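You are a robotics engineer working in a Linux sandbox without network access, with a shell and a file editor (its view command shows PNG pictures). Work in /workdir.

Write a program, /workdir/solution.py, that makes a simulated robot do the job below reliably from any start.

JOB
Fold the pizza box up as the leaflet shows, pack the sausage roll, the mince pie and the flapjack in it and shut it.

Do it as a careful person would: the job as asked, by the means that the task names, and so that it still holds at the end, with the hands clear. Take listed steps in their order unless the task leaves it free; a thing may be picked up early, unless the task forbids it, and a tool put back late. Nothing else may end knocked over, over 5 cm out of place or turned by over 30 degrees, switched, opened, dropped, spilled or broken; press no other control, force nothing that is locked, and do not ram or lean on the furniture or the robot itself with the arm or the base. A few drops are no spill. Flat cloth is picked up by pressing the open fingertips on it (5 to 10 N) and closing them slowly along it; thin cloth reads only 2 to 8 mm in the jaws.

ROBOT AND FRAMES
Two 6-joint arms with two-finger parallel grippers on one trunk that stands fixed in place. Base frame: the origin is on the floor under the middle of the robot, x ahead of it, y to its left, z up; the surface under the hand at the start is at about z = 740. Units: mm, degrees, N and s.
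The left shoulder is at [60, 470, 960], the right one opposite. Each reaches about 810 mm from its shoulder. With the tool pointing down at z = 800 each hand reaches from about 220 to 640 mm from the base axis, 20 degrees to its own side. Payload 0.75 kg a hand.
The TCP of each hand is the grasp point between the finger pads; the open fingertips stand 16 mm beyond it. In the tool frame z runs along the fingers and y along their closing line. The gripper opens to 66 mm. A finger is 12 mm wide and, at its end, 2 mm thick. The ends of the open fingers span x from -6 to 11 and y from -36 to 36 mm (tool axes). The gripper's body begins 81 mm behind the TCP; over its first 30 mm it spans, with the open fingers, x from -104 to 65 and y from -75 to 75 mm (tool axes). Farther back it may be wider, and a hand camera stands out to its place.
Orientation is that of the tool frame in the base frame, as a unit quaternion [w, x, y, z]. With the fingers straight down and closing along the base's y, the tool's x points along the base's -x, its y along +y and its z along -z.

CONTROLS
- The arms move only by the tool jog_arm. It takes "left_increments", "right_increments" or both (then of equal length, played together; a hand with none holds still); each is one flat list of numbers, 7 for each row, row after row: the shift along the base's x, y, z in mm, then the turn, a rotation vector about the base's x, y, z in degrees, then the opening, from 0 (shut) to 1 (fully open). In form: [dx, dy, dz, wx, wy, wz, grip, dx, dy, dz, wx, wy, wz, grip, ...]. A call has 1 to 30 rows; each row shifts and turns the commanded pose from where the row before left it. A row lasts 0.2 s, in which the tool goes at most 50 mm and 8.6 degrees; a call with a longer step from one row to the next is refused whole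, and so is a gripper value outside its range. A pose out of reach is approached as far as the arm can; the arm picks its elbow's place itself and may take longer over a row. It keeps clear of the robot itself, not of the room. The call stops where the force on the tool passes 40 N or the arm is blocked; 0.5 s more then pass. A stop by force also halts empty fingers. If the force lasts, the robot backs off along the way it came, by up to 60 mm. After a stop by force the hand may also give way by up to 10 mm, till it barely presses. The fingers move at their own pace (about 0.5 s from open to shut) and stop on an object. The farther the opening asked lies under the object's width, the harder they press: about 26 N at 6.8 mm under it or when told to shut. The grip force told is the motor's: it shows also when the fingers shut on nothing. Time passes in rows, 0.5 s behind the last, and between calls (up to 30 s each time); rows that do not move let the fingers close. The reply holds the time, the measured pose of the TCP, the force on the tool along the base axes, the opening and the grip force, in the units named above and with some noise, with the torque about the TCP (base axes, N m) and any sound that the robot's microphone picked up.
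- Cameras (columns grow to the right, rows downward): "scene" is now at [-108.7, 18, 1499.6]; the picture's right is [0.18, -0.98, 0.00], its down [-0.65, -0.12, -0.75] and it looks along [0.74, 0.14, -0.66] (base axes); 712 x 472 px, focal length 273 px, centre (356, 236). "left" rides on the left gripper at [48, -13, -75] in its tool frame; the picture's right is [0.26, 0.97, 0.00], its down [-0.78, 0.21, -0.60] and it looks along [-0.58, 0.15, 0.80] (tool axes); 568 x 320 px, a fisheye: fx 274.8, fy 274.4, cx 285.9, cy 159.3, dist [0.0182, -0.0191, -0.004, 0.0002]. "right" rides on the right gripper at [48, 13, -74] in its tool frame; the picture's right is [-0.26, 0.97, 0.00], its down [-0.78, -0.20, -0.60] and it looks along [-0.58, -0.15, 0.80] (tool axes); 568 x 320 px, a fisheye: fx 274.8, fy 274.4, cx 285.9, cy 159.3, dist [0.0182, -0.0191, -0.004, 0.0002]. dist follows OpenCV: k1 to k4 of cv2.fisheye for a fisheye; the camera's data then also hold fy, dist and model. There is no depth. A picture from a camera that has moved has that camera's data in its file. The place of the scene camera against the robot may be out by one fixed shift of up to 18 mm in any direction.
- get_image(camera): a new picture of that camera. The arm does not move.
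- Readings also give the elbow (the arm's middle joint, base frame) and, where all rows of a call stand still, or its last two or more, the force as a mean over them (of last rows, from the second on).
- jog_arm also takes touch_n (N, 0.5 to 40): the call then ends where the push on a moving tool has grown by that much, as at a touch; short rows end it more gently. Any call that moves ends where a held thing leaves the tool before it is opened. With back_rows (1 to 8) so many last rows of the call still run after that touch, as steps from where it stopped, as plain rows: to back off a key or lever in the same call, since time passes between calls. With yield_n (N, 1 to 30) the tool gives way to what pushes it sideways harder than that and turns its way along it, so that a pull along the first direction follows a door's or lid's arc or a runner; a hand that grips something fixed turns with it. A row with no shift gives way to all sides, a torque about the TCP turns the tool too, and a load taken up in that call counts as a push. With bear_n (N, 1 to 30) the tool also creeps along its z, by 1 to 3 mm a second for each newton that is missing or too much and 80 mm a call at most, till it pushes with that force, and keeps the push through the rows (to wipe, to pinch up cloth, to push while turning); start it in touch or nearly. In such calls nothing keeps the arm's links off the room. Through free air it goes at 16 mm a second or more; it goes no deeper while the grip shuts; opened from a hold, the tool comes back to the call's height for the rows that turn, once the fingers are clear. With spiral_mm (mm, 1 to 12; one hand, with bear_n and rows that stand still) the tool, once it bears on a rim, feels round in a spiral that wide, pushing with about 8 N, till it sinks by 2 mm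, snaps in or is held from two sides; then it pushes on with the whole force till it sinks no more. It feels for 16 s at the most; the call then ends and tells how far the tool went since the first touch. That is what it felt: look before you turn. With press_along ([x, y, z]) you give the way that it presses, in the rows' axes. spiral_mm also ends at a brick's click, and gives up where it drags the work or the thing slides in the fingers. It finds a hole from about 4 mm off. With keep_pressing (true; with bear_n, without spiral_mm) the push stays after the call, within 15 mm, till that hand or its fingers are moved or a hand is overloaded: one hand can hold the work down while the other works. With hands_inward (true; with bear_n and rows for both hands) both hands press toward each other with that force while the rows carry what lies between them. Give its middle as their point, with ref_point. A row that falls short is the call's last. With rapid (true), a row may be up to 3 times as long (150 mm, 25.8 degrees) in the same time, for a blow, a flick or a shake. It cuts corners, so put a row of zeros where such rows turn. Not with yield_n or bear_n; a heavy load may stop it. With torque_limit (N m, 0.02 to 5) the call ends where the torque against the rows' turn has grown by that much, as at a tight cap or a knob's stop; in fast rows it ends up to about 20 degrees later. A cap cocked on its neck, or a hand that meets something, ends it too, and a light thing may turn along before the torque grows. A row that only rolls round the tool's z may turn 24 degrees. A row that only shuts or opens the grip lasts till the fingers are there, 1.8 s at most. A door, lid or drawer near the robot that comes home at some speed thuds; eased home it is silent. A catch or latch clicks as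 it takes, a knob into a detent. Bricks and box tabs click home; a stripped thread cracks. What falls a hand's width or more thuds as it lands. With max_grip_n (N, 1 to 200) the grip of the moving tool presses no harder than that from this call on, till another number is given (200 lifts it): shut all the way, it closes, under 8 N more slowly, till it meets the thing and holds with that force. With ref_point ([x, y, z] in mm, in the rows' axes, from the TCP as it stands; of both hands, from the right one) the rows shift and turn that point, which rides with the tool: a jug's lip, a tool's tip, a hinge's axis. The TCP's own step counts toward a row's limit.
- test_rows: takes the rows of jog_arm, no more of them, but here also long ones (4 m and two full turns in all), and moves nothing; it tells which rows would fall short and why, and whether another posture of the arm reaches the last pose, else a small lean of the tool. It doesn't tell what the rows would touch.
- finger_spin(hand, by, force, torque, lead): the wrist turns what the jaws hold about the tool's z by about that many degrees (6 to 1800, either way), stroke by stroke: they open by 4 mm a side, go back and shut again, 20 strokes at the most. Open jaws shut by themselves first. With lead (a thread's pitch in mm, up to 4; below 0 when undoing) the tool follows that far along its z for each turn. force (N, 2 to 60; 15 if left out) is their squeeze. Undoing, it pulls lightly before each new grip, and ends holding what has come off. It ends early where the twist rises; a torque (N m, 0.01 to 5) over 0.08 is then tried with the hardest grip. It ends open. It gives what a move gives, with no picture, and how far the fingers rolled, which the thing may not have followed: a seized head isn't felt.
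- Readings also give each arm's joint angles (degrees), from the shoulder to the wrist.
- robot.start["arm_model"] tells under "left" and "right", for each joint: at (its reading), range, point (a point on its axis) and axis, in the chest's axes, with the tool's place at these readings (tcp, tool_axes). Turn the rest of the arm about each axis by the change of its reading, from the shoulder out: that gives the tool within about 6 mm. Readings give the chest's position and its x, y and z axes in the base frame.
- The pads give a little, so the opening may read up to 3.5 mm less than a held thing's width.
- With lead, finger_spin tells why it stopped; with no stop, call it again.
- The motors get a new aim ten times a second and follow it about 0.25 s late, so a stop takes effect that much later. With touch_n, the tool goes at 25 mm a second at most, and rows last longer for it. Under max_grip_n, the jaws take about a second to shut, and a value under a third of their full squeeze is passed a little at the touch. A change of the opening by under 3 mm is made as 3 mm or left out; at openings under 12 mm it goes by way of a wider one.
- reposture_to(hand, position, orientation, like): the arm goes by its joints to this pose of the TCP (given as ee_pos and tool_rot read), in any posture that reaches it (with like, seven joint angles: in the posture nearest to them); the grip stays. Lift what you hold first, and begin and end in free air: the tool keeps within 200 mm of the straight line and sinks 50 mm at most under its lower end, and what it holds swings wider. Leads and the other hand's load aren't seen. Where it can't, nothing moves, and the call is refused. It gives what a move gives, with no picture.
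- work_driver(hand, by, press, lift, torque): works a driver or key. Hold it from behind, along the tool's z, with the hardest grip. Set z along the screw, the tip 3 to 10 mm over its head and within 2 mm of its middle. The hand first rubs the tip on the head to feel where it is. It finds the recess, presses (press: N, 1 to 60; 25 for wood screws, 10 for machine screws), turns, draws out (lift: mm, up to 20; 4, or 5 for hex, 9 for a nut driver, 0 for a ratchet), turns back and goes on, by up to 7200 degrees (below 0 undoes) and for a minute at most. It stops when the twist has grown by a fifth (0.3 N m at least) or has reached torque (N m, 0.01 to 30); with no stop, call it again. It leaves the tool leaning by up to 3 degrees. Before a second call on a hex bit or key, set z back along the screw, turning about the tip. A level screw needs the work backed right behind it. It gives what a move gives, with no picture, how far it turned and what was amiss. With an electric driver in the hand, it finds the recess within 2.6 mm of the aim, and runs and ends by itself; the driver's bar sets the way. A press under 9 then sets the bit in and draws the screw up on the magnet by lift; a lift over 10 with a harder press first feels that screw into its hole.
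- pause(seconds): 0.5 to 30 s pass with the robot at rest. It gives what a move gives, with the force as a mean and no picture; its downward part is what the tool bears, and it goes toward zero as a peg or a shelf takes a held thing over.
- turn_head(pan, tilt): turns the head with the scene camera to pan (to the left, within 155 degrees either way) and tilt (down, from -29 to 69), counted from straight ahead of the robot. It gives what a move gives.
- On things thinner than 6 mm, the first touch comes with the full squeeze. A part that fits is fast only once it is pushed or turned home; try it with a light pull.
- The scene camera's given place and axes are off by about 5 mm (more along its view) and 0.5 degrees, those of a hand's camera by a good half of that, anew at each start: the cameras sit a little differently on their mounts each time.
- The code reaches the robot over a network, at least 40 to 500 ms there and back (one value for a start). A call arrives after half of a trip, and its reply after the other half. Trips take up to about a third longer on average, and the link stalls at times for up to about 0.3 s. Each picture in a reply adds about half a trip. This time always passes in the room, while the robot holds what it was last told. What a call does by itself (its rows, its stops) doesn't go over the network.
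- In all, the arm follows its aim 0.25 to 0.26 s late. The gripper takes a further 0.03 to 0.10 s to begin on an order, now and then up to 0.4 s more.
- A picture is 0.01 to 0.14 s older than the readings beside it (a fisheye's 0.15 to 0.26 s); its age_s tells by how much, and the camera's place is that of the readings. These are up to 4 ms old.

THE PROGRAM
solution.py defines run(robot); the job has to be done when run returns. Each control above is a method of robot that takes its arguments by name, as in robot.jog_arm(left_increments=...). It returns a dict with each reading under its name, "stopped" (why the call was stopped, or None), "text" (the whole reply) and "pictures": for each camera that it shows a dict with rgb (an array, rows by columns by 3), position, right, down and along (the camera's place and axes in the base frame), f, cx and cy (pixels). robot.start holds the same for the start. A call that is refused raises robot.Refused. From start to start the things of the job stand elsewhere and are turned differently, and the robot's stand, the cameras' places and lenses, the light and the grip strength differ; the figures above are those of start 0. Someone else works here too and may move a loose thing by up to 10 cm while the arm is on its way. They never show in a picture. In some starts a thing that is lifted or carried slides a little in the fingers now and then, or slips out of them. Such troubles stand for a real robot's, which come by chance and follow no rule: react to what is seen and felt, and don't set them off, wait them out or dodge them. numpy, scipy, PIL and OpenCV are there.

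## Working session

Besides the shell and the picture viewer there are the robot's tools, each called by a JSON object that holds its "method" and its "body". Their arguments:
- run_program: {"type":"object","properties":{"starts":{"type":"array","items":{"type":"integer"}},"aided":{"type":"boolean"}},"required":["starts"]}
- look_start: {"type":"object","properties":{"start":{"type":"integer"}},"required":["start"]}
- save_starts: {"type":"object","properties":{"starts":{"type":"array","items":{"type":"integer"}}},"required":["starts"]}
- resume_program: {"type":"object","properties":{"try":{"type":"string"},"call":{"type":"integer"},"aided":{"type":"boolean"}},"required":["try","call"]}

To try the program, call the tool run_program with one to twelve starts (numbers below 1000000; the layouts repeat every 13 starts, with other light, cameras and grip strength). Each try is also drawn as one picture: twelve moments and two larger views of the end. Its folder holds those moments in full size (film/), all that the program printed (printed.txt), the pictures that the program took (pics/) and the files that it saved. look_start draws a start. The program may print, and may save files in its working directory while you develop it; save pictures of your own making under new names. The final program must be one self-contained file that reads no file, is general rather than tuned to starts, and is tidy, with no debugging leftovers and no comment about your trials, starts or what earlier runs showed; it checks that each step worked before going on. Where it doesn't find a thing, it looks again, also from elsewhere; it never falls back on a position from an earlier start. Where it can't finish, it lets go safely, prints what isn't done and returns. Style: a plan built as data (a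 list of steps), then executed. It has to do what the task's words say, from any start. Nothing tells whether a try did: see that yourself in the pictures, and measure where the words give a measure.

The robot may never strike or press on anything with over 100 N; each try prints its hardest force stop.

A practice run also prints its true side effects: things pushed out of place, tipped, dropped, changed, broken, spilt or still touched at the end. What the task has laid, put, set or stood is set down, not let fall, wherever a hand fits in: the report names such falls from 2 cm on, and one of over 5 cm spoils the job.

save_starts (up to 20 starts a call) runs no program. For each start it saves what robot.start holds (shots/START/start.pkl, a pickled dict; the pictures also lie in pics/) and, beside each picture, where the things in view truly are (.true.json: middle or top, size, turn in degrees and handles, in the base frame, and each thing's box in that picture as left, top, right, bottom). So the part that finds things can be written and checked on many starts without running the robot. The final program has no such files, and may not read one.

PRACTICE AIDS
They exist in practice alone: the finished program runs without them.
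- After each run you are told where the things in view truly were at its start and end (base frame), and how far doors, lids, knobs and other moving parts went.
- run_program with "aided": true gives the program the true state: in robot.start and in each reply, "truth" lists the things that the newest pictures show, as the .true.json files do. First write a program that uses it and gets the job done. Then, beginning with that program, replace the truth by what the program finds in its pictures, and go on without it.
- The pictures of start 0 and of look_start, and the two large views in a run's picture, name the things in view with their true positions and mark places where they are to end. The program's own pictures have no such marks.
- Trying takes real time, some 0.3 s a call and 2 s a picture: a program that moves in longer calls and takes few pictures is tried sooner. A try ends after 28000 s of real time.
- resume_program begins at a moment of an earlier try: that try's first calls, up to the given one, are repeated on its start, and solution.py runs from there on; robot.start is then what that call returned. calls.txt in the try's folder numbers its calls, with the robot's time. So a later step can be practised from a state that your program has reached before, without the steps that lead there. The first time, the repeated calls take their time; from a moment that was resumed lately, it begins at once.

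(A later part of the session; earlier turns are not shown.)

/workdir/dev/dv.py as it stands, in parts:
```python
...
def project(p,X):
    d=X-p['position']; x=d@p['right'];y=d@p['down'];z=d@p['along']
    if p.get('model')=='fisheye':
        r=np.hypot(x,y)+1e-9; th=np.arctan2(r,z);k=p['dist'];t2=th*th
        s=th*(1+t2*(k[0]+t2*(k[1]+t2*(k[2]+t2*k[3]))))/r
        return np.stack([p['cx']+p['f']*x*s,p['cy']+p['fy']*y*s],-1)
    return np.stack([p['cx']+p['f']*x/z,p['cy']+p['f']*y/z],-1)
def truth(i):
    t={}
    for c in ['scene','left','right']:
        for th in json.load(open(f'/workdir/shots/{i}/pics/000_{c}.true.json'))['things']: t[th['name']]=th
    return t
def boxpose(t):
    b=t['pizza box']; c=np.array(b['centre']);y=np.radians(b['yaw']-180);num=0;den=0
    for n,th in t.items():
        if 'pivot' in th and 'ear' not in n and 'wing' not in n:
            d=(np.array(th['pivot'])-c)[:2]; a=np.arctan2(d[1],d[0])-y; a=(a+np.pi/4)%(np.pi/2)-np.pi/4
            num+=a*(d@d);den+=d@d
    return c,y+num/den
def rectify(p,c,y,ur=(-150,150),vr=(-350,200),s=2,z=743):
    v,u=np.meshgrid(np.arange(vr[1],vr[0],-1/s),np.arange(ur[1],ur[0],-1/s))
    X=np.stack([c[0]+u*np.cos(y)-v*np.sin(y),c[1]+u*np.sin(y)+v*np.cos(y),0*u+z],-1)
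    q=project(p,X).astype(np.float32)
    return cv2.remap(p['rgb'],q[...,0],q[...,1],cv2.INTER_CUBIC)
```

View /workdir/pics/rect.png

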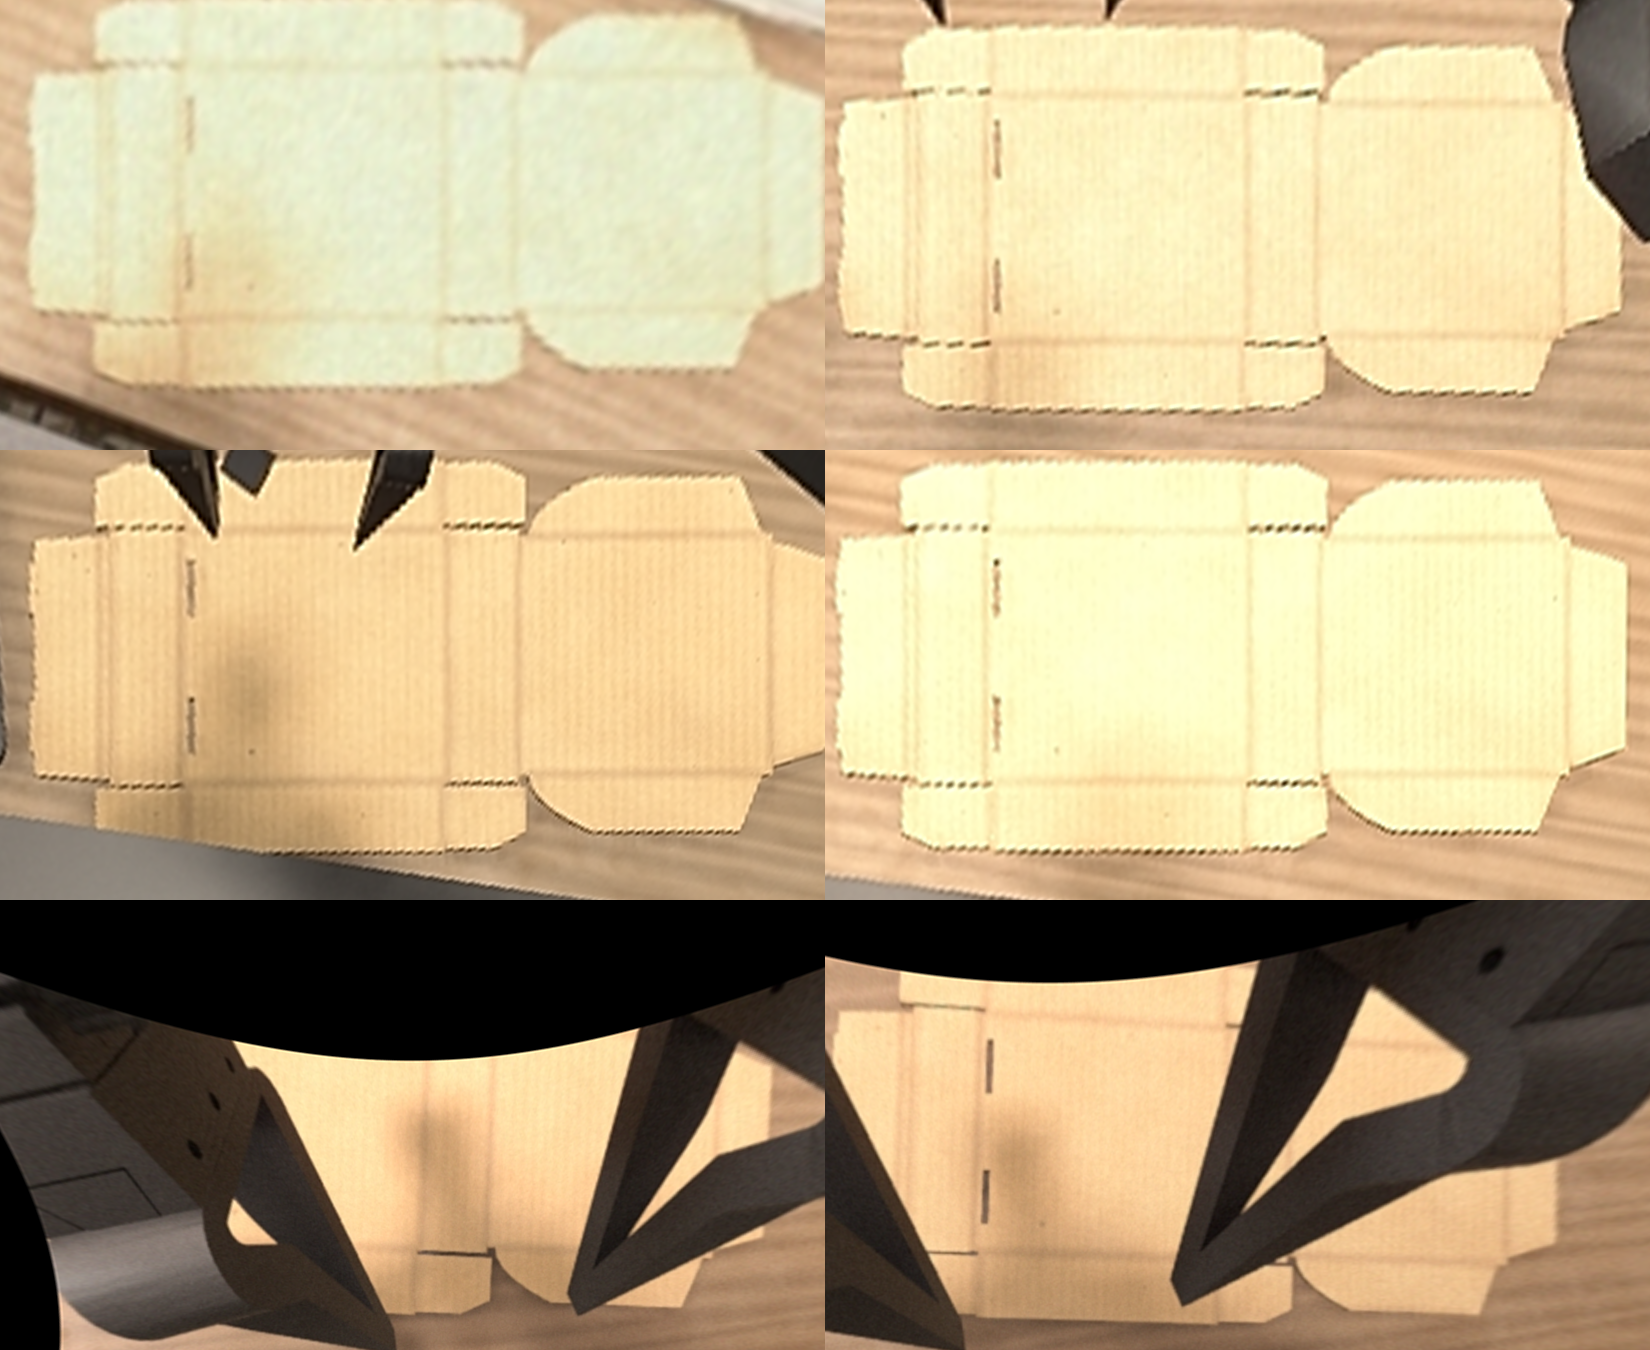

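```bash
cd /workdir; cat > dev/core.py <<'E'
import numpy as np, pickle, cv2
from scipy.spatial.transform import Rotation as Rot
np.set_printoptions(precision=1,suppress=True,linewidth=170)
HANDS=('left','right')
X,Y,Z=np.eye(3)
SHOULDER={'left':np.array([60.,470,960]),'right':np.array([60.,-470,960])}
SIGN={'left':-1,'right':1}
QLO=np.array([-175,-104,2,-175,-105,-175.]);QHI=np.array([175,70,178,175,126,175.])
def vec(*a): return np.array(a,float)
def unit(a): a=np.asarray(a,float); return a/np.linalg.norm(a)
def rot(axis,deg): return Rot.from_rotvec(unit(axis)*np.radians(deg)).as_matrix()
def rotvec(R): return np.degrees(Rot.from_matrix(R).as_rotvec())
def from_rotvec(w): return Rot.from_rotvec(np.radians(w)).as_matrix()
def q2R(q): return Rot.from_quat([q[1],q[2],q[3],q[0]]).as_matrix()
def tool(heading,lean=0,roll=0,spin=0):
    "fingers down, camera looking toward heading; lean tips the fingers toward heading, roll toward its left"
    return rot(Z,heading)@rot(X,roll)@rot(Y,-lean)@np.diag([-1.,1,-1])@rot(Z,spin)
def chain(h,q):
    s=SIGN[h];p=SHOULDER[h].copy();R=np.eye(3);P=[];A=[]
    for a,ax,off in zip(q,(s*Z,Y,Y,s*Z,Y,s*Z),((0,0,0),(59.55,0,300),(0,0,200),(0,0,100),(0,0,104.7),(0,0,95.05))):
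        P.append(p);A.append(R@ax);R=R@rot(ax,a);p=p+R@np.array(off)
    return p,R,np.array(P),np.array(A)
def fk(h,q): return chain(h,q)[:2]
def jac(h,q):
    p,R,P,A=chain(h,q);return np.vstack([np.cross(A,p-P).T,A.T])
def ik(h,p,R,near=None):
    s=SIGN[h];w=p-199.75*R[:,2]-SHOULDER[h];a1=np.arctan2(w[1],w[0]);r=np.hypot(w[0],w[1]);D=np.hypot(r,w[2])
    L1=np.hypot(59.55,300);L2=300;off=np.arctan2(59.55,300)
    if D>L1+L2: return None
    e=np.arccos((D*D-L1*L1-L2*L2)/(2*L1*L2));q2=np.arctan2(r,w[2])-np.arctan2(L2*np.sin(e),L1+L2*np.cos(e))-off;q3=e+off
    M=(rot(Z,np.degrees(a1))@rot(Y,np.degrees(q2+q3))).T@R
    b=np.arccos(np.clip(M[2,2],-1,1));a=np.arctan2(M[1,2],M[0,2]);c=np.arctan2(M[2,1],-M[2,0])
    sols=[np.degrees([s*a1,q2,q3,s*a,b,s*c]),np.degrees([s*a1,q2,q3,s*(a+np.pi),-b,s*(c+np.pi)])]
    sols=[(x+180)%360-180 for x in sols]
    if near is None: return sols[0]
    return min(sols,key=lambda x:np.abs(x-near).sum())
def joints(r,h): return np.delete(np.array(r[h+'_joint angles'],float),2)
def pose(r,h): return np.array(r[h+'_ee_pos'],float),q2R(r[h+'_tool_rot'])
class Bot:
    def __init__(s,robot):
        s.r=robot;s.last=robot.start;s.log=[];s.pics={};s.n=0;s.truth={}
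        s.cmd={h:pose(s.last,h) for h in HANDS};s.grip={h:min(1,s.last[h+'_width']/65.9) for h in HANDS}
        s.note(s.last,'start',{})
    def note(s,r,name,kw):
        for t in r.get('truth',[]) if isinstance(r.get('truth'),list) else r.get('truth',{}).get('things',[]): s.truth[t['name']]=dict(t,t=r.get('t'))
        s.log.append(dict(name=name,kw=kw,r=r,cmd=dict(s.cmd)))
    def call(s,name,**kw):
        r=getattr(s.r,name)(**kw);s.n+=1
        if 'left_ee_pos' in r: s.last=r
        s.note(r,name,kw);return r
    def pose(s,h): return pose(s.last,h)
    def pic(s,cam,name=None):
        r=s.call('get_image',camera=cam);p=dict(r['pictures'][cam]);p['read']={k:v for k,v in s.last.items() if k not in('pictures','truth','text')};p['cam']=cam;p['truth']=dict(s.truth)
        s.pics[name or '%03d_%s'%(s.n,cam)]=p;return p
    def rows(s,h,path,step,astep):
        p0,R0=s.cmd[h];g0=s.grip[h];out=[]
        for wp in path:
            p,R=np.array(wp[0],float),wp[1];g=wp[2] if len(wp)>2 and wp[2] is not None else g0
            w=rotvec(R@R0.T);d=p-p0
            n=wp[3] if len(wp)>3 else 1
            n=max(n,int(np.ceil(max(np.linalg.norm(d)/step,np.linalg.norm(w)/astep))))
            for k in range(1,n+1): out.append((p0+d*k/n,from_rotvec(w*k/n)@R0,g0+(g-g0)*k/n))
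            p0,R0,g0=p,R,g
        return out
    def move(s,left=None,right=None,step=40,astep=8,quiet=False,tag='',**kw):
        paths={h:s.rows(h,p if isinstance(p,list) else [p],step,astep) for h,p in (('left',left),('right',right)) if p is not None}
        n=max(map(len,paths.values()))
        for h in paths:
            paths[h]+=[paths[h][-1]]*(n-len(paths[h]))
            for p,R,g in paths[h]:
                if ik(h,p,R) is None: print('  UNREACHABLE',h,p);break
        for i in range(0,n,30):
            args={}
            for h,path in paths.items():
                p0,R0=s.cmd[h];flat=[]
                for p,R,g in path[i:i+30]:
                    flat+=[*(p-p0),*rotvec(R@R0.T),min(1,max(0,g))];p0,R0=p,R
                args[h+'_increments']=[float(x) for x in flat];s.cmd[h]=(p0,R0);s.grip[h]=g
            r=s.call('jog_arm',**args,**kw)
            extra=[l for l in r['text'].split('\n') if not l.startswith(('t:','left_','right_','chest','head pan','left joints allow','right joints allow')) and l.strip()]
            if r['stopped'] or extra: print('  #%d'%s.n,'stopped:',r['stopped'],'|',' / '.join(extra)[:420])
            if r['stopped'] or 'bear_n' in kw or 'yield_n' in kw or any('short' in e for e in extra):
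                for h in paths: s.rebase(h)
                break
        if not quiet:
            for h in paths: s.show(h,tag)
        return s.last
    def rebase(s,h): s.cmd[h]=s.pose(h)
    def show(s,h,tag=''):
        p,R=s.pose(h);c,C=s.cmd[h]
        print('#%d'%s.n,tag,h[0],'p',p,'err',p-c,rotvec(R@C.T),'F',np.array(s.last[h+'_force']),'w',s.last[h+'_width'])
    def angles(s,pic=True,name=None):
        if pic: s.pic('scene',name)
        b=s.truth['pizza box'];t=b['t']
        print('   box',b['centre'],b['yaw'],'tilt',b.get('tilt'),{''.join(w[0] for w in n[10:].split()):round(v['now']) for n,v in sorted(s.truth.items()) if 'now' in v and v['t']==t})
    def box(s):
        b=s.truth['pizza box'];c=np.array(b['centre'],float);c[2]=740;return c,b['yaw']-180 if b['yaw']>0 else b['yaw']+180
    def save(s):
        for e in s.log: e['r']={k:v for k,v in e['r'].items() if k!='pictures'}
        pickle.dump(dict(log=s.log,pics=s.pics),open('out.pkl','wb'))
def run(robot):
    b=Bot(robot)
    try: exp(b)
    finally: b.save()
E
cat > dev/mk.sh <<'E'
#!/bin/bash
cat /workdir/dev/core.py - > /workdir/solution.py
E
chmod +x dev/mk.sh; dev/mk.sh <<'E'
def exp(b):
    rng=np.random.default_rng(0)
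    c,th=b.box()
    b.move(left=(vec(300,450,1000),tool(-30)),right=(vec(330,-200,950),tool(40)),quiet=True)
    for h,tg in (('right',[(0,-300),(0,-200),(60,-250),(0,-100),(60,-100),(-60,-100),(0,0),(60,0),(0,60),(-80,-250),(0,-200),(0,0)]),('left',[(0,150),(0,80),(60,130),(-60,130),(0,0),(60,50),(0,150),(-60,0),(70,130),(-70,130)])):
        for k,(u,v) in enumerate(tg):
            t=c+rot(Z,th)@vec(u,v,0);d=t-SHOULDER[h];hd=np.degrees(np.arctan2(d[1],d[0]))
            for _ in range(100):
                R=tool(hd+rng.uniform(-60,60),rng.uniform(-25,10),rng.uniform(-15,15))
                dist=rng.uniform(90,220)
                p=t-unit(R@vec(-40,0,95))*dist
                q=ik(h,p,R)
                if q is not None and q[2]>40 and p[0]>280 and 20<q[4]<110: break
            b.move(**{h:(p,R)},quiet=True)
            b.pic(h)
        if h=='right': b.move(right=(vec(330,-400,1000),tool(30)),quiet=True)
    print(type(b.last['truth']))
E
```

```text
(no output)
```

{"method": "run_program", "body": {"starts": [4], "aided": true}}

```text
start 4: the program ran to its end; ended at 49 s after 46 calls; force stops 0; side effects: none; picture: runs/004_start4/film.png
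truly, at the start (base frame, mm): pizza box middle [397.0, -62.0, 742.0], turned 180.0 degrees; sausage roll middle [317.0, 378.0, 759.0], turned -167.0 degrees; pizza box inside top [397.0, -63.0, 743.0], turned 180.0 degrees; mince pie middle [330.0, 294.0, 759.0], turned -171.0 degrees; flapjack middle [343.0, 210.0, 757.0], turned -176.0 degrees; pizza box right front ear middle [294.0, 51.0, 742.0], turned to 0.0 degrees (shut 90.0, open 0.0); pizza box right side middle [293.0, -61.0, 742.0], turned to -0.0 degrees (shut 90.0, open 0.0); pizza box front wall middle [398.0, 48.0, 742.0], turned to -0.0 degrees (shut 90.0, open 0.0); pizza box wall top middle [398.0, 74.0, 742.0], turned to 0.0 degrees (shut 90.0, open 0.0); pizza box inner wall middle [398.0, 99.0, 742.0], turned to 0.0 degrees (shut 90.0, open 0.0); slate board middle [330.0, 294.0, 744.0], turned -171.0 degrees; pizza box right back ear middle [293.0, -170.0, 742.0], turned to -0.0 degrees (shut 90.0, open 0.0); pizza box back wall middle [397.0, -171.0, 742.0], turned to -0.0 degrees (shut 90.0, open 0.0); pizza box left front ear middle [502.0, 49.0, 742.0], turned to 0.0 degrees (shut 90.0, open 0.0); pizza box left side middle [501.0, -62.0, 742.0], turned to -0.0 degrees (shut 90.0, open 0.0); pizza box left back ear middle [501.0, -171.0, 742.0], turned to -0.0 degrees (shut 90.0, open 0.0)
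truly, at the end (base frame, mm): pizza box middle [397.0, -62.0, 742.0], turned 180.0 degrees; sausage roll middle [317.0, 378.0, 759.0], turned -167.0 degrees; pizza box inside top [397.0, -63.0, 743.0], turned 180.0 degrees; mince pie middle [330.0, 294.0, 759.0], turned -171.0 degrees; flapjack middle [343.0, 210.0, 757.0], turned -176.0 degrees; slate board middle [330.0, 294.0, 744.0], turned -171.0 degrees; pizza box inner wall middle [398.0, 99.0, 742.0], turned to 0.0 degrees (shut 90.0, open 0.0); pizza box wall top middle [398.0, 74.0, 742.0], turned to 0.0 degrees (shut 90.0, open 0.0); pizza box right front ear middle [294.0, 51.0, 742.0], turned to 0.0 degrees (shut 90.0, open 0.0); pizza box front wall middle [398.0, 48.0, 742.0], turned to -0.0 degrees (shut 90.0, open 0.0); pizza box lid flap middle [395.0, -374.0, 741.0], turned to -0.0 degrees (shut 90.0, open 0.0); pizza box left front ear middle [502.0, 49.0, 742.0], turned to 0.0 degrees (shut 90.0, open 0.0); pizza box right lid wing middle [302.0, -277.0, 741.0], turned to 0.0 degrees (shut 90.0, open 0.0); pizza box lid middle [396.0, -275.0, 741.0], turned to 0.0 degrees (shut 90.0, open 0.0); pizza box right side middle [293.0, -61.0, 742.0], turned to -0.0 degrees (shut 90.0, open 0.0); pizza box left lid wing middle [490.0, -279.0, 741.0], turned to 0.0 degrees (shut 90.0, open 0.0)
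truly, parts that move: pizza box right front ear turns from 90 (shut) to 0 (open) degrees: 0 at the start, 0 to 0 on the way, 0 at the end; pizza box right side turns from 90 (shut) to 0 (open) degrees: -0 at the start, -0 to -0 on the way, -0 at the end; pizza box front wall turns from 90 (shut) to 0 (open) degrees: -0 at the start, -0 to -0 on the way, -0 at the end; pizza box wall top turns from 90 (shut) to 0 (open) degrees: 0 at the start, 0 to 0 on the way, 0 at the end; pizza box inner wall turns from 90 (shut) to 0 (open) degrees: 0 at the start, 0 to 0 on the way, 0 at the end; pizza box right back ear turns from 90 (shut) to 0 (open) degrees: -0 at the start, -0 to -0 on the way, -0 at the end; pizza box back wall turns from 90 (shut) to 0 (open) degrees: -0 at the start, -0 to -0 on the way, -0 at the end; pizza box left front ear turns from 90 (shut) to 0 (open) degrees: 0 at the start, 0 to 0 on the way, 0 at the end
<class 'list'>
```

```bash
cd /workdir; cat > /tmp/m.py <<'E'
import sys;sys.path.insert(0,'/workdir/dev')
from dv import *
o=pickle.load(open('runs/004_start4/out.pkl','rb'))
ims=[p['rgb'] for p in o['pics'].values()]
while len(ims)%3: ims.append(0*ims[0])
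Image.fromarray(np.vstack([np.hstack(ims[i:i+3]) for i in range(0,len(ims),3)])).resize((1278,1920)).save('pics/m.png')
E
python3 /tmp/m.py
```

```text
(no output)
```

View /workdir/pics/m.png

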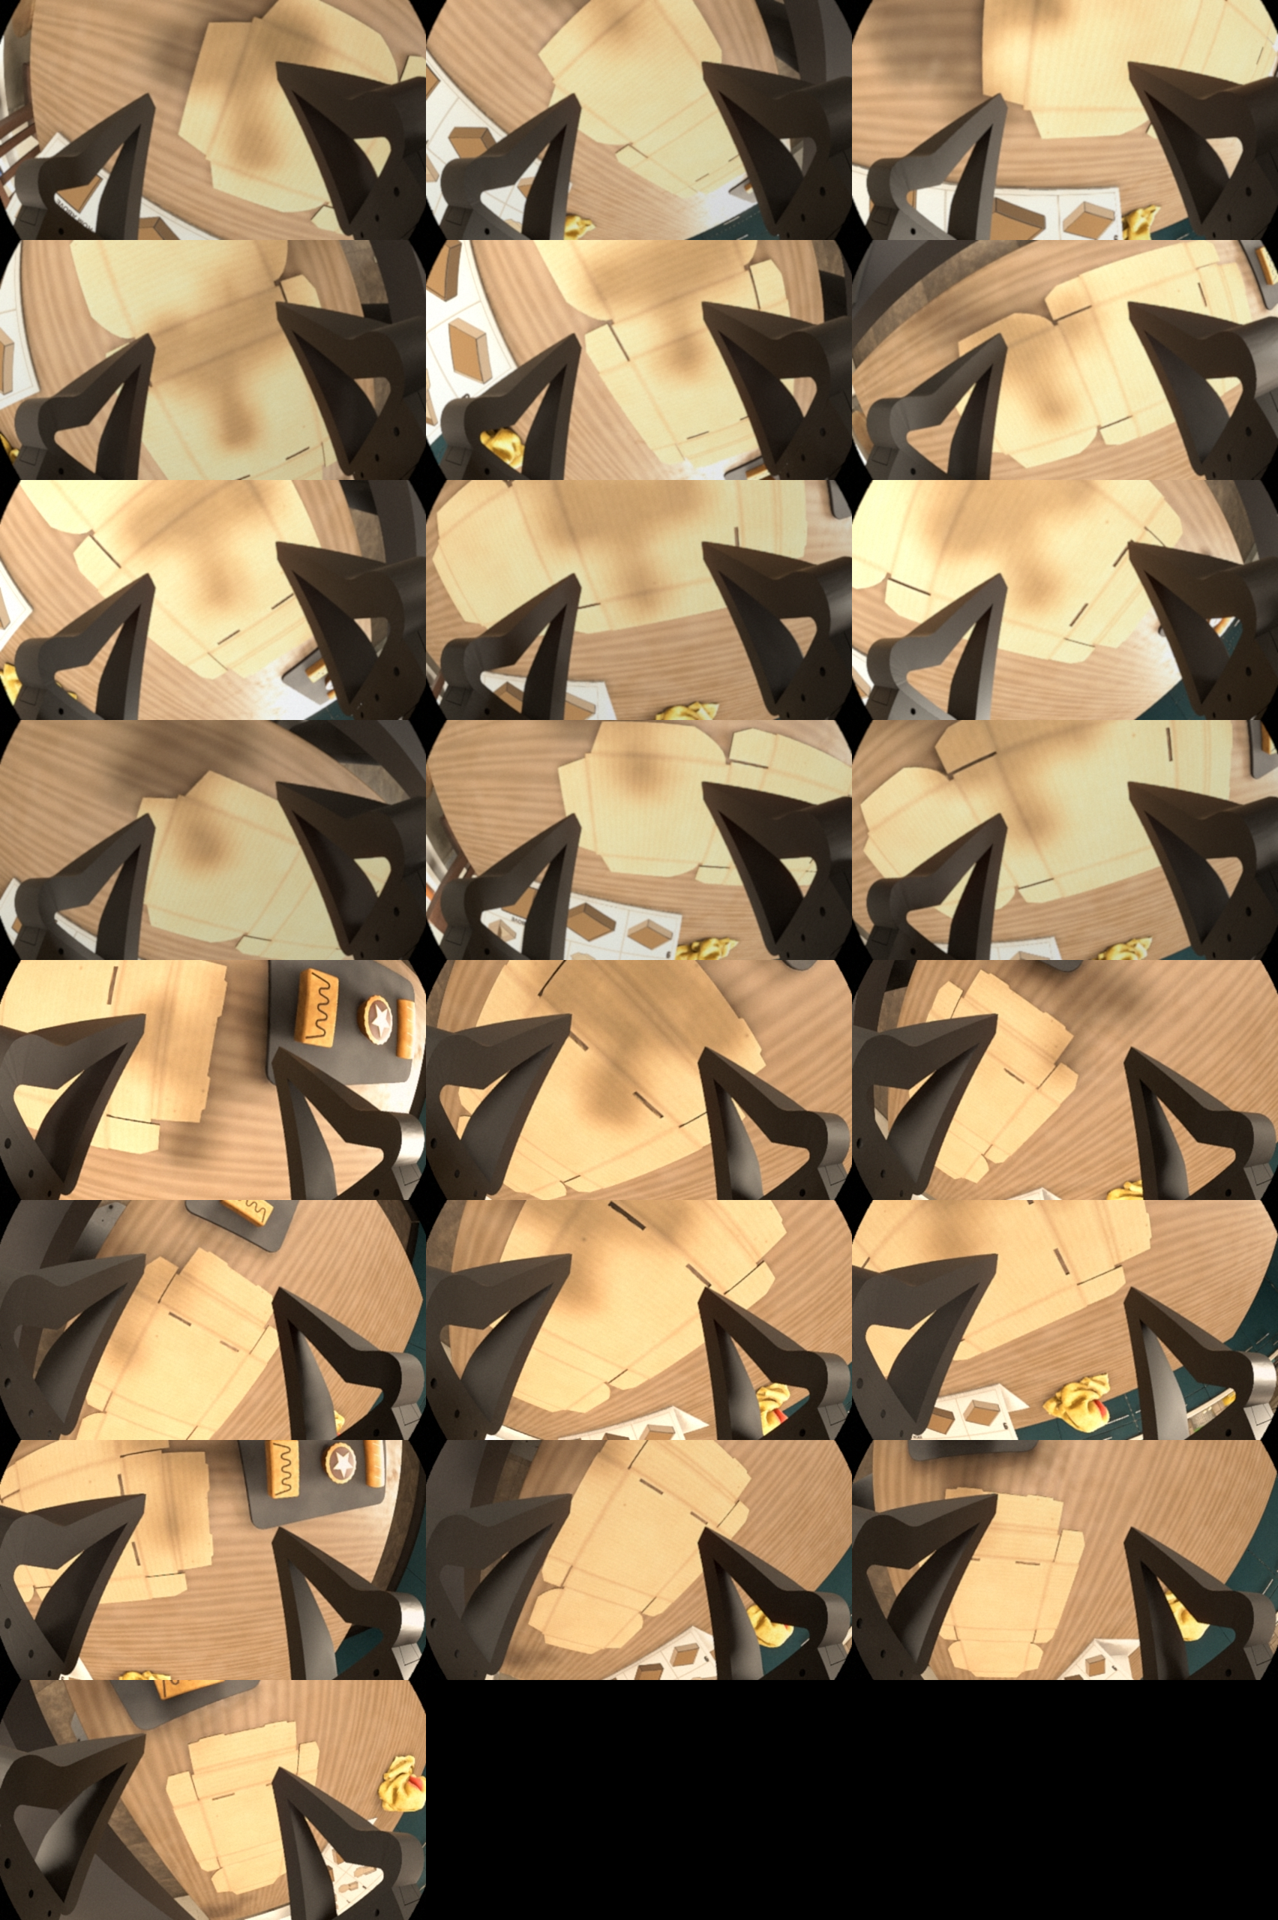

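```bash
cd /workdir; cat > dev/fit0.py <<'E'
import sys;sys.path.insert(0,'/workdir/dev')
from dv import *
import core
from scipy.optimize import least_squares
from scipy.ndimage import map_coordinates,gaussian_filter,minimum_filter
# half outline polylines (u>=0), walking from the front to the back
POLY=[[(0,182),(24,182)],[(28,185),(61,185)],[(65,182),(77,182),(80,139)],[(85,140),(114,140),(125,120),(125,86)],[(127,82),(127,-82)],[(125,-86),(125,-115),(114,-134),(85,-134)],
 [(80,-137),(92,-146),(103,-159),(113,-178),(113,-276),(80,-290)],[(75,-297),(61,-331),(0,-331)]]
def samples(poly,gap=4):
    P=[];N=[];I=[];k=0
    for pl in poly:
        for j in range(len(pl)-1):
            a,b=np.array(pl[j],float),np.array(pl[j+1],float);L=np.linalg.norm(b-a);n=max(2,int(L/gap));d=(b-a)/L
            for t in (np.arange(n)+.5)/n:
                if min(t,1-t)*L<1.5: continue
                for s in (1,-1):
                    P.append([s*(a+t*(b-a))[0],(a+t*(b-a))[1],3]);N.append([-s*d[1],d[0],0]);I.append((k+j,t,s))
        k+=len(pl)
    return np.array(P),np.array(N),I
def moved(p,x):
    R=Rot.from_rotvec(x[3:]/100).as_matrix();q=dict(p);q['position']=p['position']+x[:3]
    for k in ('right','down','along'): q[k]=R@p[k]
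    return q
def find(p,P,N,rng):
    g=gaussian_filter(p['rgb'].astype(float)@[.2,.8,0],.7);dark=minimum_filter(g,5)<70
    a=project(p,P);T=np.cross(N,[0,0,1]);t=project(p,P+T)-a;t/=np.linalg.norm(t,axis=1)[:,None];n=np.c_[t[:,1],-t[:,0]];n*=np.sign(((project(p,P+N)-a)*n).sum(1))[:,None]
    s=np.arange(-rng-2,rng+2.1,.5);Q=a[:,None]+s[None,:,None]*n[:,None]
    v=map_coordinates(np.log(g+5),[Q[...,1],Q[...,0]],order=1,cval=np.nan);dk=map_coordinates(dark*1.,[Q[...,1],Q[...,0]],order=1,cval=1)>0
    d=v[:,:-4]-v[:,4:];d[dk[:,:-4]|dk[:,4:]]=0;d=np.nan_to_num(d);i=d[:,1:-1].argmax(1)+1;r=np.arange(len(i))
    c=d[r,i];l=d[r,i-1];h=d[r,i+1];off=s[2:-2][i]+.25*np.clip((l-h)/(l-2*c+h-1e-9),-1,1)
    ok=(c>.07)&(l>0)&(h>0)&(c>=l)&(c>=h)
    return a+off[:,None]*n,n,ok
def track(p,P,N,rngs=(25,15,8,4,3)):
    x=np.zeros(6)
    for rng in rngs:
        m,n,ok=find(moved(p,x),P,N,rng)
        f=lambda x:np.r_[((project(moved(p,x),P[ok])-m[ok])*n[ok]).sum(1),x*.05]
        x=least_squares(f,x,loss='cauchy',f_scale=max(.5,rng/6)).x
    r=f(x)[:-6]
    return x,m,n,ok,r
def inbox(p,c,y):
    R=Rot.from_euler('z',-y).as_matrix();q=dict(p);q['position']=R@(p['position']-[c[0],c[1],740])
    for k in ('right','down','along'): q[k]=R@p[k]
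    return q
if __name__=='__main__':
    o=pickle.load(open('runs/004_start4/out.pkl','rb'));c,y=boxpose(truth(4));print(c,np.degrees(y))
    pics=[inbox(p,c,y) for p in o['pics'].values()]
    V=np.array([v for pl in POLY for v in pl],float);V0=V.copy()
    def polys(V):
        out=[];k=0
        for pl in POLY: out.append(V[k:k+len(pl)]);k+=len(pl)
        return out
    cur=list(pics)
    for it in range(3):
        P,N,I=samples(polys(V));obs=[]
        for k,p in enumerate(cur):
            x,m,n,ok,r=track(p,P,N,(25,15,8,4,3) if it==0 else (5,3));cur[k]=moved(p,x);obs.append((m,n,ok))
        i0=np.array([i[0] for i in I]);t=np.array([i[1] for i in I])[:,None];s=np.array([i[2] for i in I])
        def f(z):
            W=z[:V.size].reshape(-1,2);Pp=W[i0]*(1-t)+W[i0+1]*t;Pp=np.c_[Pp[:,0]*s,Pp[:,1],0*s+3]
            res=[((project(moved(p,z[V.size+6*k:V.size+6*k+6]),Pp[ok])-m[ok])*n[ok]).sum(1) for k,(p,(m,n,ok)) in enumerate(zip(cur,obs))]
            return np.concatenate(res+[(W-V0).ravel()*.3,z[V.size:]*.02])
        z=least_squares(f,np.r_[V.ravel(),np.zeros(6*len(cur))],loss='soft_l1',f_scale=.5,max_nfev=12).x
        V=z[:V.size].reshape(-1,2);cur=[moved(p,z[V.size+6*k:V.size+6*k+6]) for k,p in enumerate(cur)]
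        print('rms',np.median(np.abs(f(z))))
    for pl in polys(V): print(pl.round(1).tolist())
    acc=0;w=0
    for p,q in zip(pics,cur):
        Rp=np.c_[p['right'],p['down'],p['along']];Rq=np.c_[q['right'],q['down'],q['along']];dR=Rq@Rp.T
        pe,Re=core.pose(p['read'],p['cam']);pe=pe-[c[0],c[1],740]
        print(p['cam'][0],core.joints(p['read'],p['cam']).round(),'dTCP',q['position']+dR@(pe-p['position'])-pe,'drot tool',Re.T@core.rotvec(dR))
        im=rectify(q,[0,0],0,s=3,z=3).astype(float);g=cv2.erode(im[...,1],np.ones((15,15)))>75
        ww=g*np.exp(-((np.mgrid[150:-150:-1/3,200:-350:-1/3]-q['position'][:2,None,None])**2).sum(0)/150**2)/q['position'][2]**3
        acc=acc+im*ww[...,None];w=w+ww[...,None]
    im=(acc/(w+1e-30)).astype(np.uint8).copy()
    for u in range(-150,151,10): cv2.line(im,(0,(150-u)*3),(8 if u%50 else 20,(150-u)*3),(0,0,255))
    for v in range(-350,201,10): cv2.line(im,((200-v)*3,0),((200-v)*3,8 if v%50 else 20),(0,0,255))
    Image.fromarray(im).save('pics/mosaic.png');pickle.dump((pics,cur),open('dev/cal4.pkl','wb'))
E
time python3 dev/fit0.py
```

```text
[397. -62. 742.] -0.3869955224687911
rms 0.4558577825064385
rms 0.11094943506928814
rms 0.09878357021964916
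[[-0.0, 181.6], [24.0, 181.6]]
[[28.0, 184.6], [61.0, 184.7]]
[[65.0, 181.6], [75.6, 181.7], [78.7, 138.9]]
[[85.0, 142.1], [114.0, 142.2], [124.4, 122.2], [124.2, 86.0]]
[[126.2, 81.9], [126.6, -82.0]]
[[124.7, -86.0], [124.9, -115.4], [114.6, -135.9], [85.0, -136.0]]
[[79.8, -137.4], [92.1, -144.0], [104.0, -158.9], [114.2, -178.4], [114.3, -274.2], [79.5, -288.3]]
[[72.1, -296.5], [60.5, -332.2], [-0.0, -332.5]]
r [ 28.  19. 112. -14.  64.   4.] dTCP [-2.6 -0.6  6.6] drot tool [-3.3  2.3  1.9]
r [ 16.   3. 118.  10.  60. -58.] dTCP [-15.6   2.9  -4.1] drot tool [1.8 0.2 3.2]
r [ 13.  17. 117.  18.  43. -28.] dTCP [25.8 -5.6 15.9] drot tool [-9.8 11.5  4.6]
r [ 45.  46.  62.  -9.  97. -40.] dTCP [  2.1 -12.3   2.5] drot tool [-4.1 -1.   1.9]
r [ 38.  29.  85.  -8.  70. -40.] dTCP [-1.9 -4.2  0.7] drot tool [-4.   1.7  1.5]
r [38. 19. 95. 19. 78. 40.] dTCP [ 5.2 -3.7  5.8] drot tool [-0.5  2.9  1.1]
r [ 44.  35.  74.   5.  77. -29.] dTCP [-1.7 -6.9  3.3] drot tool [-2.4  0.6  2. ]
r [49. 40. 68.  1. 72. 46.] dTCP [  2.8 -10.8   1.8] drot tool [-0.1  3.8  1.2]
r [ 46.  36.  80.  17.  63. -13.] dTCP [ 5.  -6.9  3.5] drot tool [-2.   1.4  3.3]
r [ 29.   7. 120.   2.  68. -12.] dTCP [2.2 1.2 4.1] drot tool [-3.5  1.4  2. ]
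r [ 44.   1. 123. -10.  54.  30.] dTCP [ -1.  -10.4  -0.7] drot tool [-1.2  3.9  2.7]
r [53. 26. 95.  3. 50. 51.] dTCP [  3.7 -20.3   2.7] drot tool [1.2 2.7 2.2]
l [41. 48. 60. 17. 89. 34.] dTCP [55.6 36.1 25.3] drot tool [ 8.6 25.5  3.3]
l [ 48.  44.  72.  10.  66. -15.] dTCP [ 6.3  2.1 -5.2] drot tool [-3.   3.2 -0.1]
l [ 36.  40.  57.   8.  91. -34.] dTCP [  3.1  -2.  -10. ] drot tool [-2.5  3.8 -1.2]
l [ 60.  43.  48.  -7. 109. -12.] dTCP [ 8.8 -1.1 -0.7] drot tool [-3.4  2.9 -1.9]
l [56. 42. 67.  2. 65. -9.] dTCP [ 8.4  0.1 -2.1] drot tool [-3.3  2.8  0.5]
l [ 61.  44.  62. -17.  72.  28.] dTCP [10.1  1.2  0.4] drot tool [-3.3 -0.   0.4]
l [51. 31. 74.  3. 83. 32.] dTCP [12.1  4.5 -3. ] drot tool [-4.4 -0.5 -0.2]
l [65. 32. 68. -6. 79. -6.] dTCP [10.8  1.6 -3. ] drot tool [-3.5  2.5 -0.7]
l [ 44.  22.  87.  -8.  63. -43.] dTCP [ 5.6 -4.6 -2.6] drot tool [-1.3  3.8  0.3]
l [ 47.   5. 114.  -0.  48. -68.] dTCP [ 7.6 -4.5 -4.1] drot tool [0.4 3.6 1.2]
real	0m21.788s
user	0m21.820s
sys	0m1.116s
```

View /workdir/pics/mosaic.png

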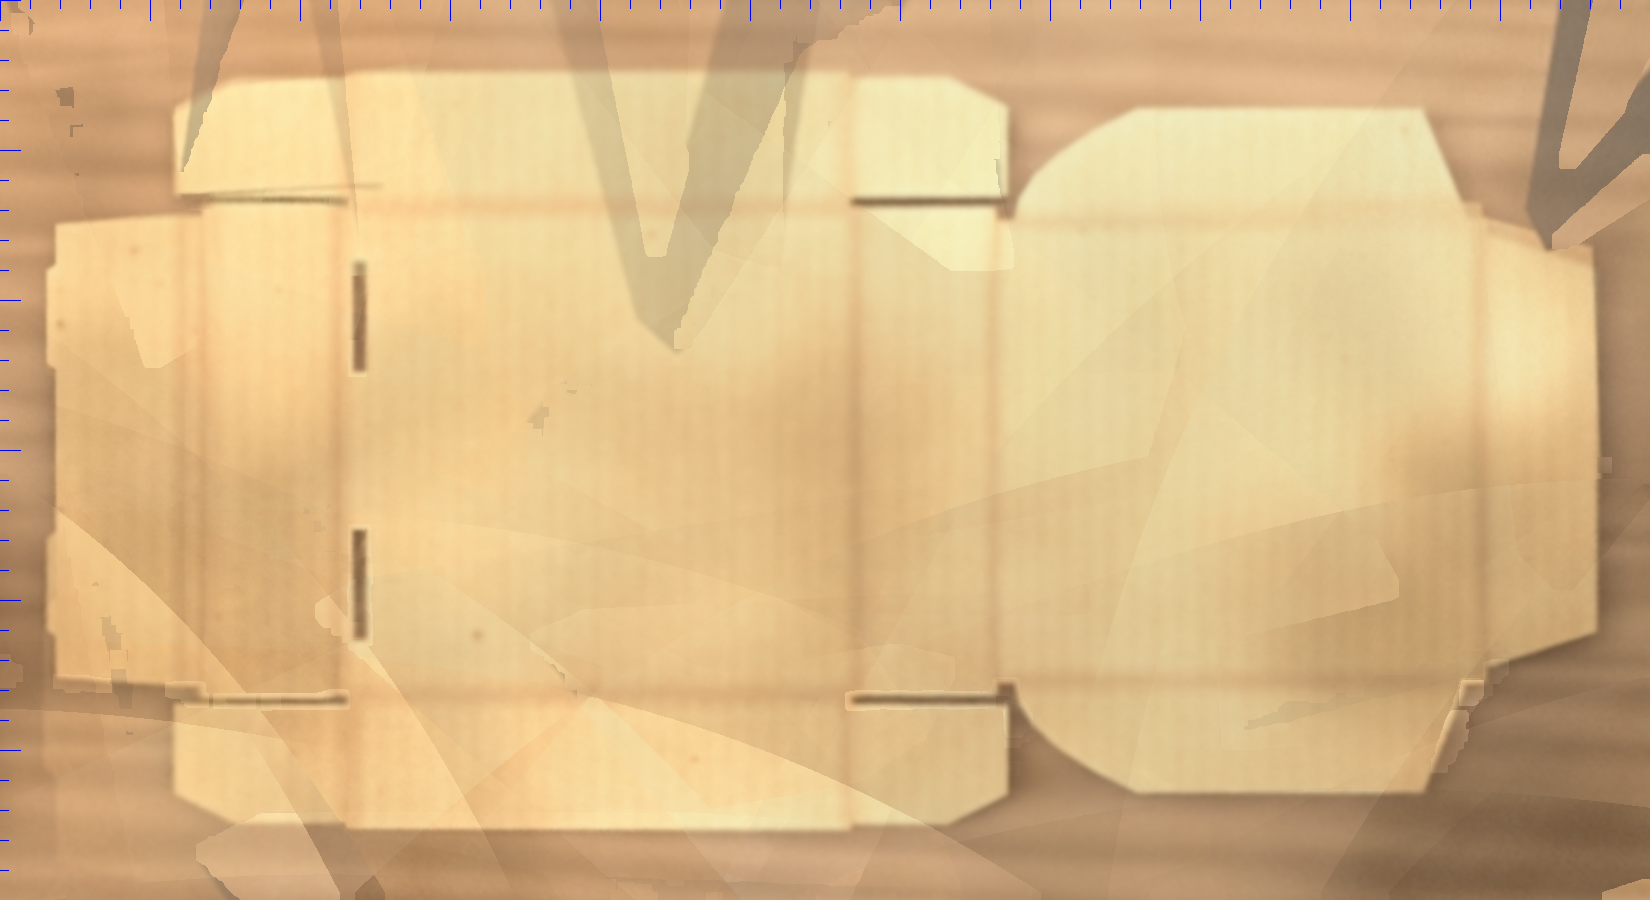

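```bash
cd /workdir; cat > /tmp/j.py <<'E'
import sys;sys.path.insert(0,'/workdir/dev')
from dv import *
import core
from core import *
np.set_printoptions(precision=2,suppress=True,linewidth=170)
pics,cur=pickle.load(open('dev/cal4.pkl','rb'));c,y=boxpose(truth(4))
Rb=Rot.from_euler('z',y).as_matrix()
prev={}
for p,q in zip(pics,cur):
    h=p['cam']
    Rp=Rb@np.c_[p['right'],p['down'],p['along']];Rq=Rb@np.c_[q['right'],q['down'],q['along']];dR=Rq@Rp.T
    pp=Rb@p['position']+[c[0],c[1],740];pq=Rb@q['position']+[c[0],c[1],740]
    pe,Re=pose(p['read'],h);pt=pq+dR@(pe-pp);qq=joints(p['read'],h)
    qt=ik(h,pt,dR@Re,qq);qr=ik(h,pe,Re,qq)
    print(h[0],qq.round(),'dq',None if qt is None else qt-qr,'dir',np.sign(qq-prev.get(h,qq)),'fkerr',np.abs(fk(h,qq)[0]-pe).max().round(1));prev[h]=qq
o=pickle.load(open('runs/004_start4/out.pkl','rb'))
for h in HANDS:
    E=[];T=[]
    for e in o['log']:
        if e['name']!='jog_arm':continue
        r=e['r'];qq=joints(r,h);qc=ik(h,*e['cmd'][h],qq);qr=ik(h,*pose(r,h),qq)
        J=jac(h,qq);tau=J[:3].T@np.array(r[h+'_force'])/1000+J[3:].T@np.array(r[h+'_ft_torque'])
        if h+'_increments' in e['kw']: E.append(qr-qc);T.append(tau);print(h[0],E[-1],tau)
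    E=np.array(E);T=np.array(T)
    print('Nm/deg',(E*T).sum(0)/(E*E).sum(0))
E
python3 /tmp/j.py
```

```text
r [ 28.  19. 112. -14.  64.   4.] dq [-1.54  0.09 -1.75  3.43  3.45 -1.32] dir [0. 0. 0. 0. 0. 0.] fkerr 0.1
r [ 16.   3. 118.  10.  60. -58.] dq [ 2.1  -2.72  4.23 -1.24 -3.09  5.77] dir [-1. -1.  1.  1. -1. -1.] fkerr 0.2
r [ 13.  17. 117.  18.  43. -28.] dq [ -4.6    9.48 -18.03   1.83  23.86   1.4 ] dir [-1.  1. -1.  1. -1.  1.] fkerr 0.5
r [ 45.  46.  62.  -9.  97. -40.] dq [-2.48 -0.29  0.26  2.75  1.56 -0.04] dir [ 1.  1. -1. -1.  1. -1.] fkerr 0.3
r [ 38.  29.  85.  -8.  70. -40.] dq [-1.04  1.69 -2.93  2.05  4.91 -0.3 ] dir [-1. -1.  1.  1. -1.  1.] fkerr 0.4
r [38. 19. 95. 19. 78. 40.] dq [-1.84  1.14 -2.15  1.76  3.48 -0.61] dir [-1. -1.  1.  1.  1.  1.] fkerr 0.4
r [ 44.  35.  74.   5.  77. -29.] dq [-1.16 -0.2  -0.02  1.72  2.04  0.53] dir [ 1.  1. -1. -1. -1. -1.] fkerr 0.5
r [49. 40. 68.  1. 72. 46.] dq [-2.09  0.5  -1.17  2.9   3.34 -1.68] dir [ 1.  1. -1. -1. -1.  1.] fkerr 0.3
r [ 46.  36.  80.  17.  63. -13.] dq [-1.7   0.62 -1.52  1.68  3.16  1.23] dir [-1. -1.  1.  1. -1. -1.] fkerr 0.2
r [ 29.   7. 120.   2.  68. -12.] dq [-1.87  1.28 -2.14  2.77  3.06 -0.73] dir [-1. -1.  1. -1.  1.  1.] fkerr 0.3
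r [ 44.   1. 123. -10.  54.  30.] dq [-2.99  0.4  -0.61  3.59  2.63 -2.33] dir [ 1. -1.  1. -1. -1.  1.] fkerr 0.4
r [53. 26. 95.  3. 50. 51.] dq [-2.67 -1.14  1.13  2.23  2.82 -1.87] dir [ 1.  1. -1.  1. -1.  1.] fkerr 0.3
l [41. 48. 60. 17. 89. 34.] dq None dir [0. 0. 0. 0. 0. 0.] fkerr 0.6
l [ 48.  44.  72.  10.  66. -15.] dq [ 0.68  2.67 -4.33 -4.07  3.9   2.53] dir [ 1. -1.  1. -1. -1. -1.] fkerr 0.3
l [ 36.  40.  57.   8.  91. -34.] dq [ 1.54  3.02 -3.62 -3.97  2.3   2.62] dir [-1. -1. -1. -1.  1. -1.] fkerr 0.6
l [ 60.  43.  48.  -7. 109. -12.] dq [ 0.63  4.03 -6.36 -4.14  4.48  0.66] dir [ 1.  1. -1. -1.  1.  1.] fkerr 0.5
l [56. 42. 67.  2. 65. -9.] dq [ 0.6   2.87 -5.08 -4.01  4.5   1.65] dir [-1. -1.  1.  1. -1.  1.] fkerr 0.3
l [ 61.  44.  62. -17.  72.  28.] dq [ 0.06  2.17 -3.57 -2.88  2.86  0.1 ] dir [ 1.  1. -1. -1.  1.  1.] fkerr 0.2
l [51. 31. 74.  3. 83. 32.] dq [ 0.19  2.52 -3.58 -3.97  3.01  0.76] dir [-1. -1.  1.  1.  1.  1.] fkerr 0.4
l [65. 32. 68. -6. 79. -6.] dq [ 0.29  2.48 -3.36 -3.76  3.03  1.54] dir [ 1.  1. -1. -1. -1. -1.] fkerr 0.3
l [ 44.  22.  87.  -8.  63. -43.] dq [ 1.49  2.67 -3.49 -3.98  2.97  2.77] dir [-1. -1.  1. -1. -1. -1.] fkerr 0.4
l [ 47.   5. 114.  -0.  48. -68.] dq [ 1.37  2.71 -2.94 -4.5   2.11  3.1 ] dir [ 1. -1.  1.  1. -1. -1.] fkerr 0.5
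l [-0.42  0.72 -0.47  0.68  0.58 -0.35] [ 0.11  0.03 -1.98  0.07 -1.08  0.03]
l [ 0.1  -0.59  1.74 -0.35 -0.86 -0.2 ] [ 0.58  0.93  3.06 -0.34  2.27 -0.01]
l [-0.25  1.98 -0.06  0.69  0.21  0.  ] [-0.49  0.15 -3.52  0.13 -2.81  0.01]
l [-0.45  1.21  0.61  0.79 -0.01 -0.  ] [-0.15  1.17  1.38 -0.11  0.6  -0.02]
l [-0.07  0.24  0.21  0.94  0.05 -0.27] [-0.59  0.61  2.44  0.02  2.07 -0.05]
l [-0.02  1.56  0.3   0.1  -0.16  0.02] [-0.02 -0.21 -3.42 -0.08 -2.67 -0.05]
l [-0.14 -0.1   1.02  0.45 -0.49 -0.52] [-0.95  0.66  3.13  0.18  2.4   0.05]
l [ 0.03  1.53  0.2  -0.5  -0.71  0.01] [-0.06 -0.1  -3.3  -0.02 -2.71 -0.03]
l [-0.23 -0.14  0.88  0.69  0.01  0.05] [-0.26  1.55  3.59  0.15  2.41  0.01]
l [-0.45  1.17  0.31  0.94  0.15 -0.46] [ 0.17 -0.1  -3.11 -0.06 -2.11  0.04]
l [-0.64  1.48 -1.    1.08  1.51 -1.05] [ 0.02  0.02 -2.94 -0.07 -1.75 -0.04]
Nm/deg [ 0.3   0.03  2.15  0.04 -1.15 -0.  ]
r [-0.54  0.53 -0.99  1.09  1.62 -0.51] [-0.08  0.05 -2.94 -0.09 -1.91 -0.05]
r [-0.88 -2.11  0.2   1.95  1.12 -2.42] [ 0.04 -0.91 -1.   -0.03 -0.01  0.02]
r [-0.53  0.37 -0.94  0.53  2.84 -0.59] [ 0.28  0.61 -1.23  0.19 -1.12  0.01]
r [-0.85 -1.44  0.52  1.28  2.44 -2.15] [ 1.03  0.13  2.07  0.05  1.43 -0.08]
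r [-0.48 -0.36 -0.15  1.32  1.71 -0.46] [-0.34  0.5   2.73  0.15  2.07 -0.  ]
r [-0.62  1.45 -1.82  1.33  3.23 -1.38] [-0.15  0.28 -2.65 -0.32 -2.   -0.05]
r [-0.19  0.18  0.08  0.29  0.69 -0.38] [-0.7   0.13 -2.78  0.08 -1.91 -0.01]
r [-0.84 -0.07 -0.4   1.33  2.21 -0.42] [-0.07  0.4   2.7  -0.05  2.1   0.04]
r [-0.54 -1.39  1.97  0.89 -0.79 -0.77] [-0.11  0.36  2.37  0.04  1.95  0.04]
r [-0.49  1.31 -0.36  1.22  1.22 -0.58] [-0.6   0.33 -3.15  0.06 -2.49 -0.02]
r [-0.87  0.04 -1.09  1.7   1.78 -1.18] [ 0.05  0.25 -2.06  0.15 -1.7   0.04]
r [-1.25 -0.54 -0.24  2.14  0.86 -3.02] [-0.02 -0.19 -2.57 -0.14 -1.36  0.03]
r [-0.32 -1.28  1.56  0.47 -0.3  -0.85] [-0.03  0.54  2.19 -0.16  1.4  -0.08]
r [-0.64  0.83 -0.73  1.37  1.53 -0.72] [-0.01  1.19  0.76  0.07 -0.48  0.  ]
Nm/deg [-0.03  0.17  1.41 -0.01 -0.27  0.  ]
```

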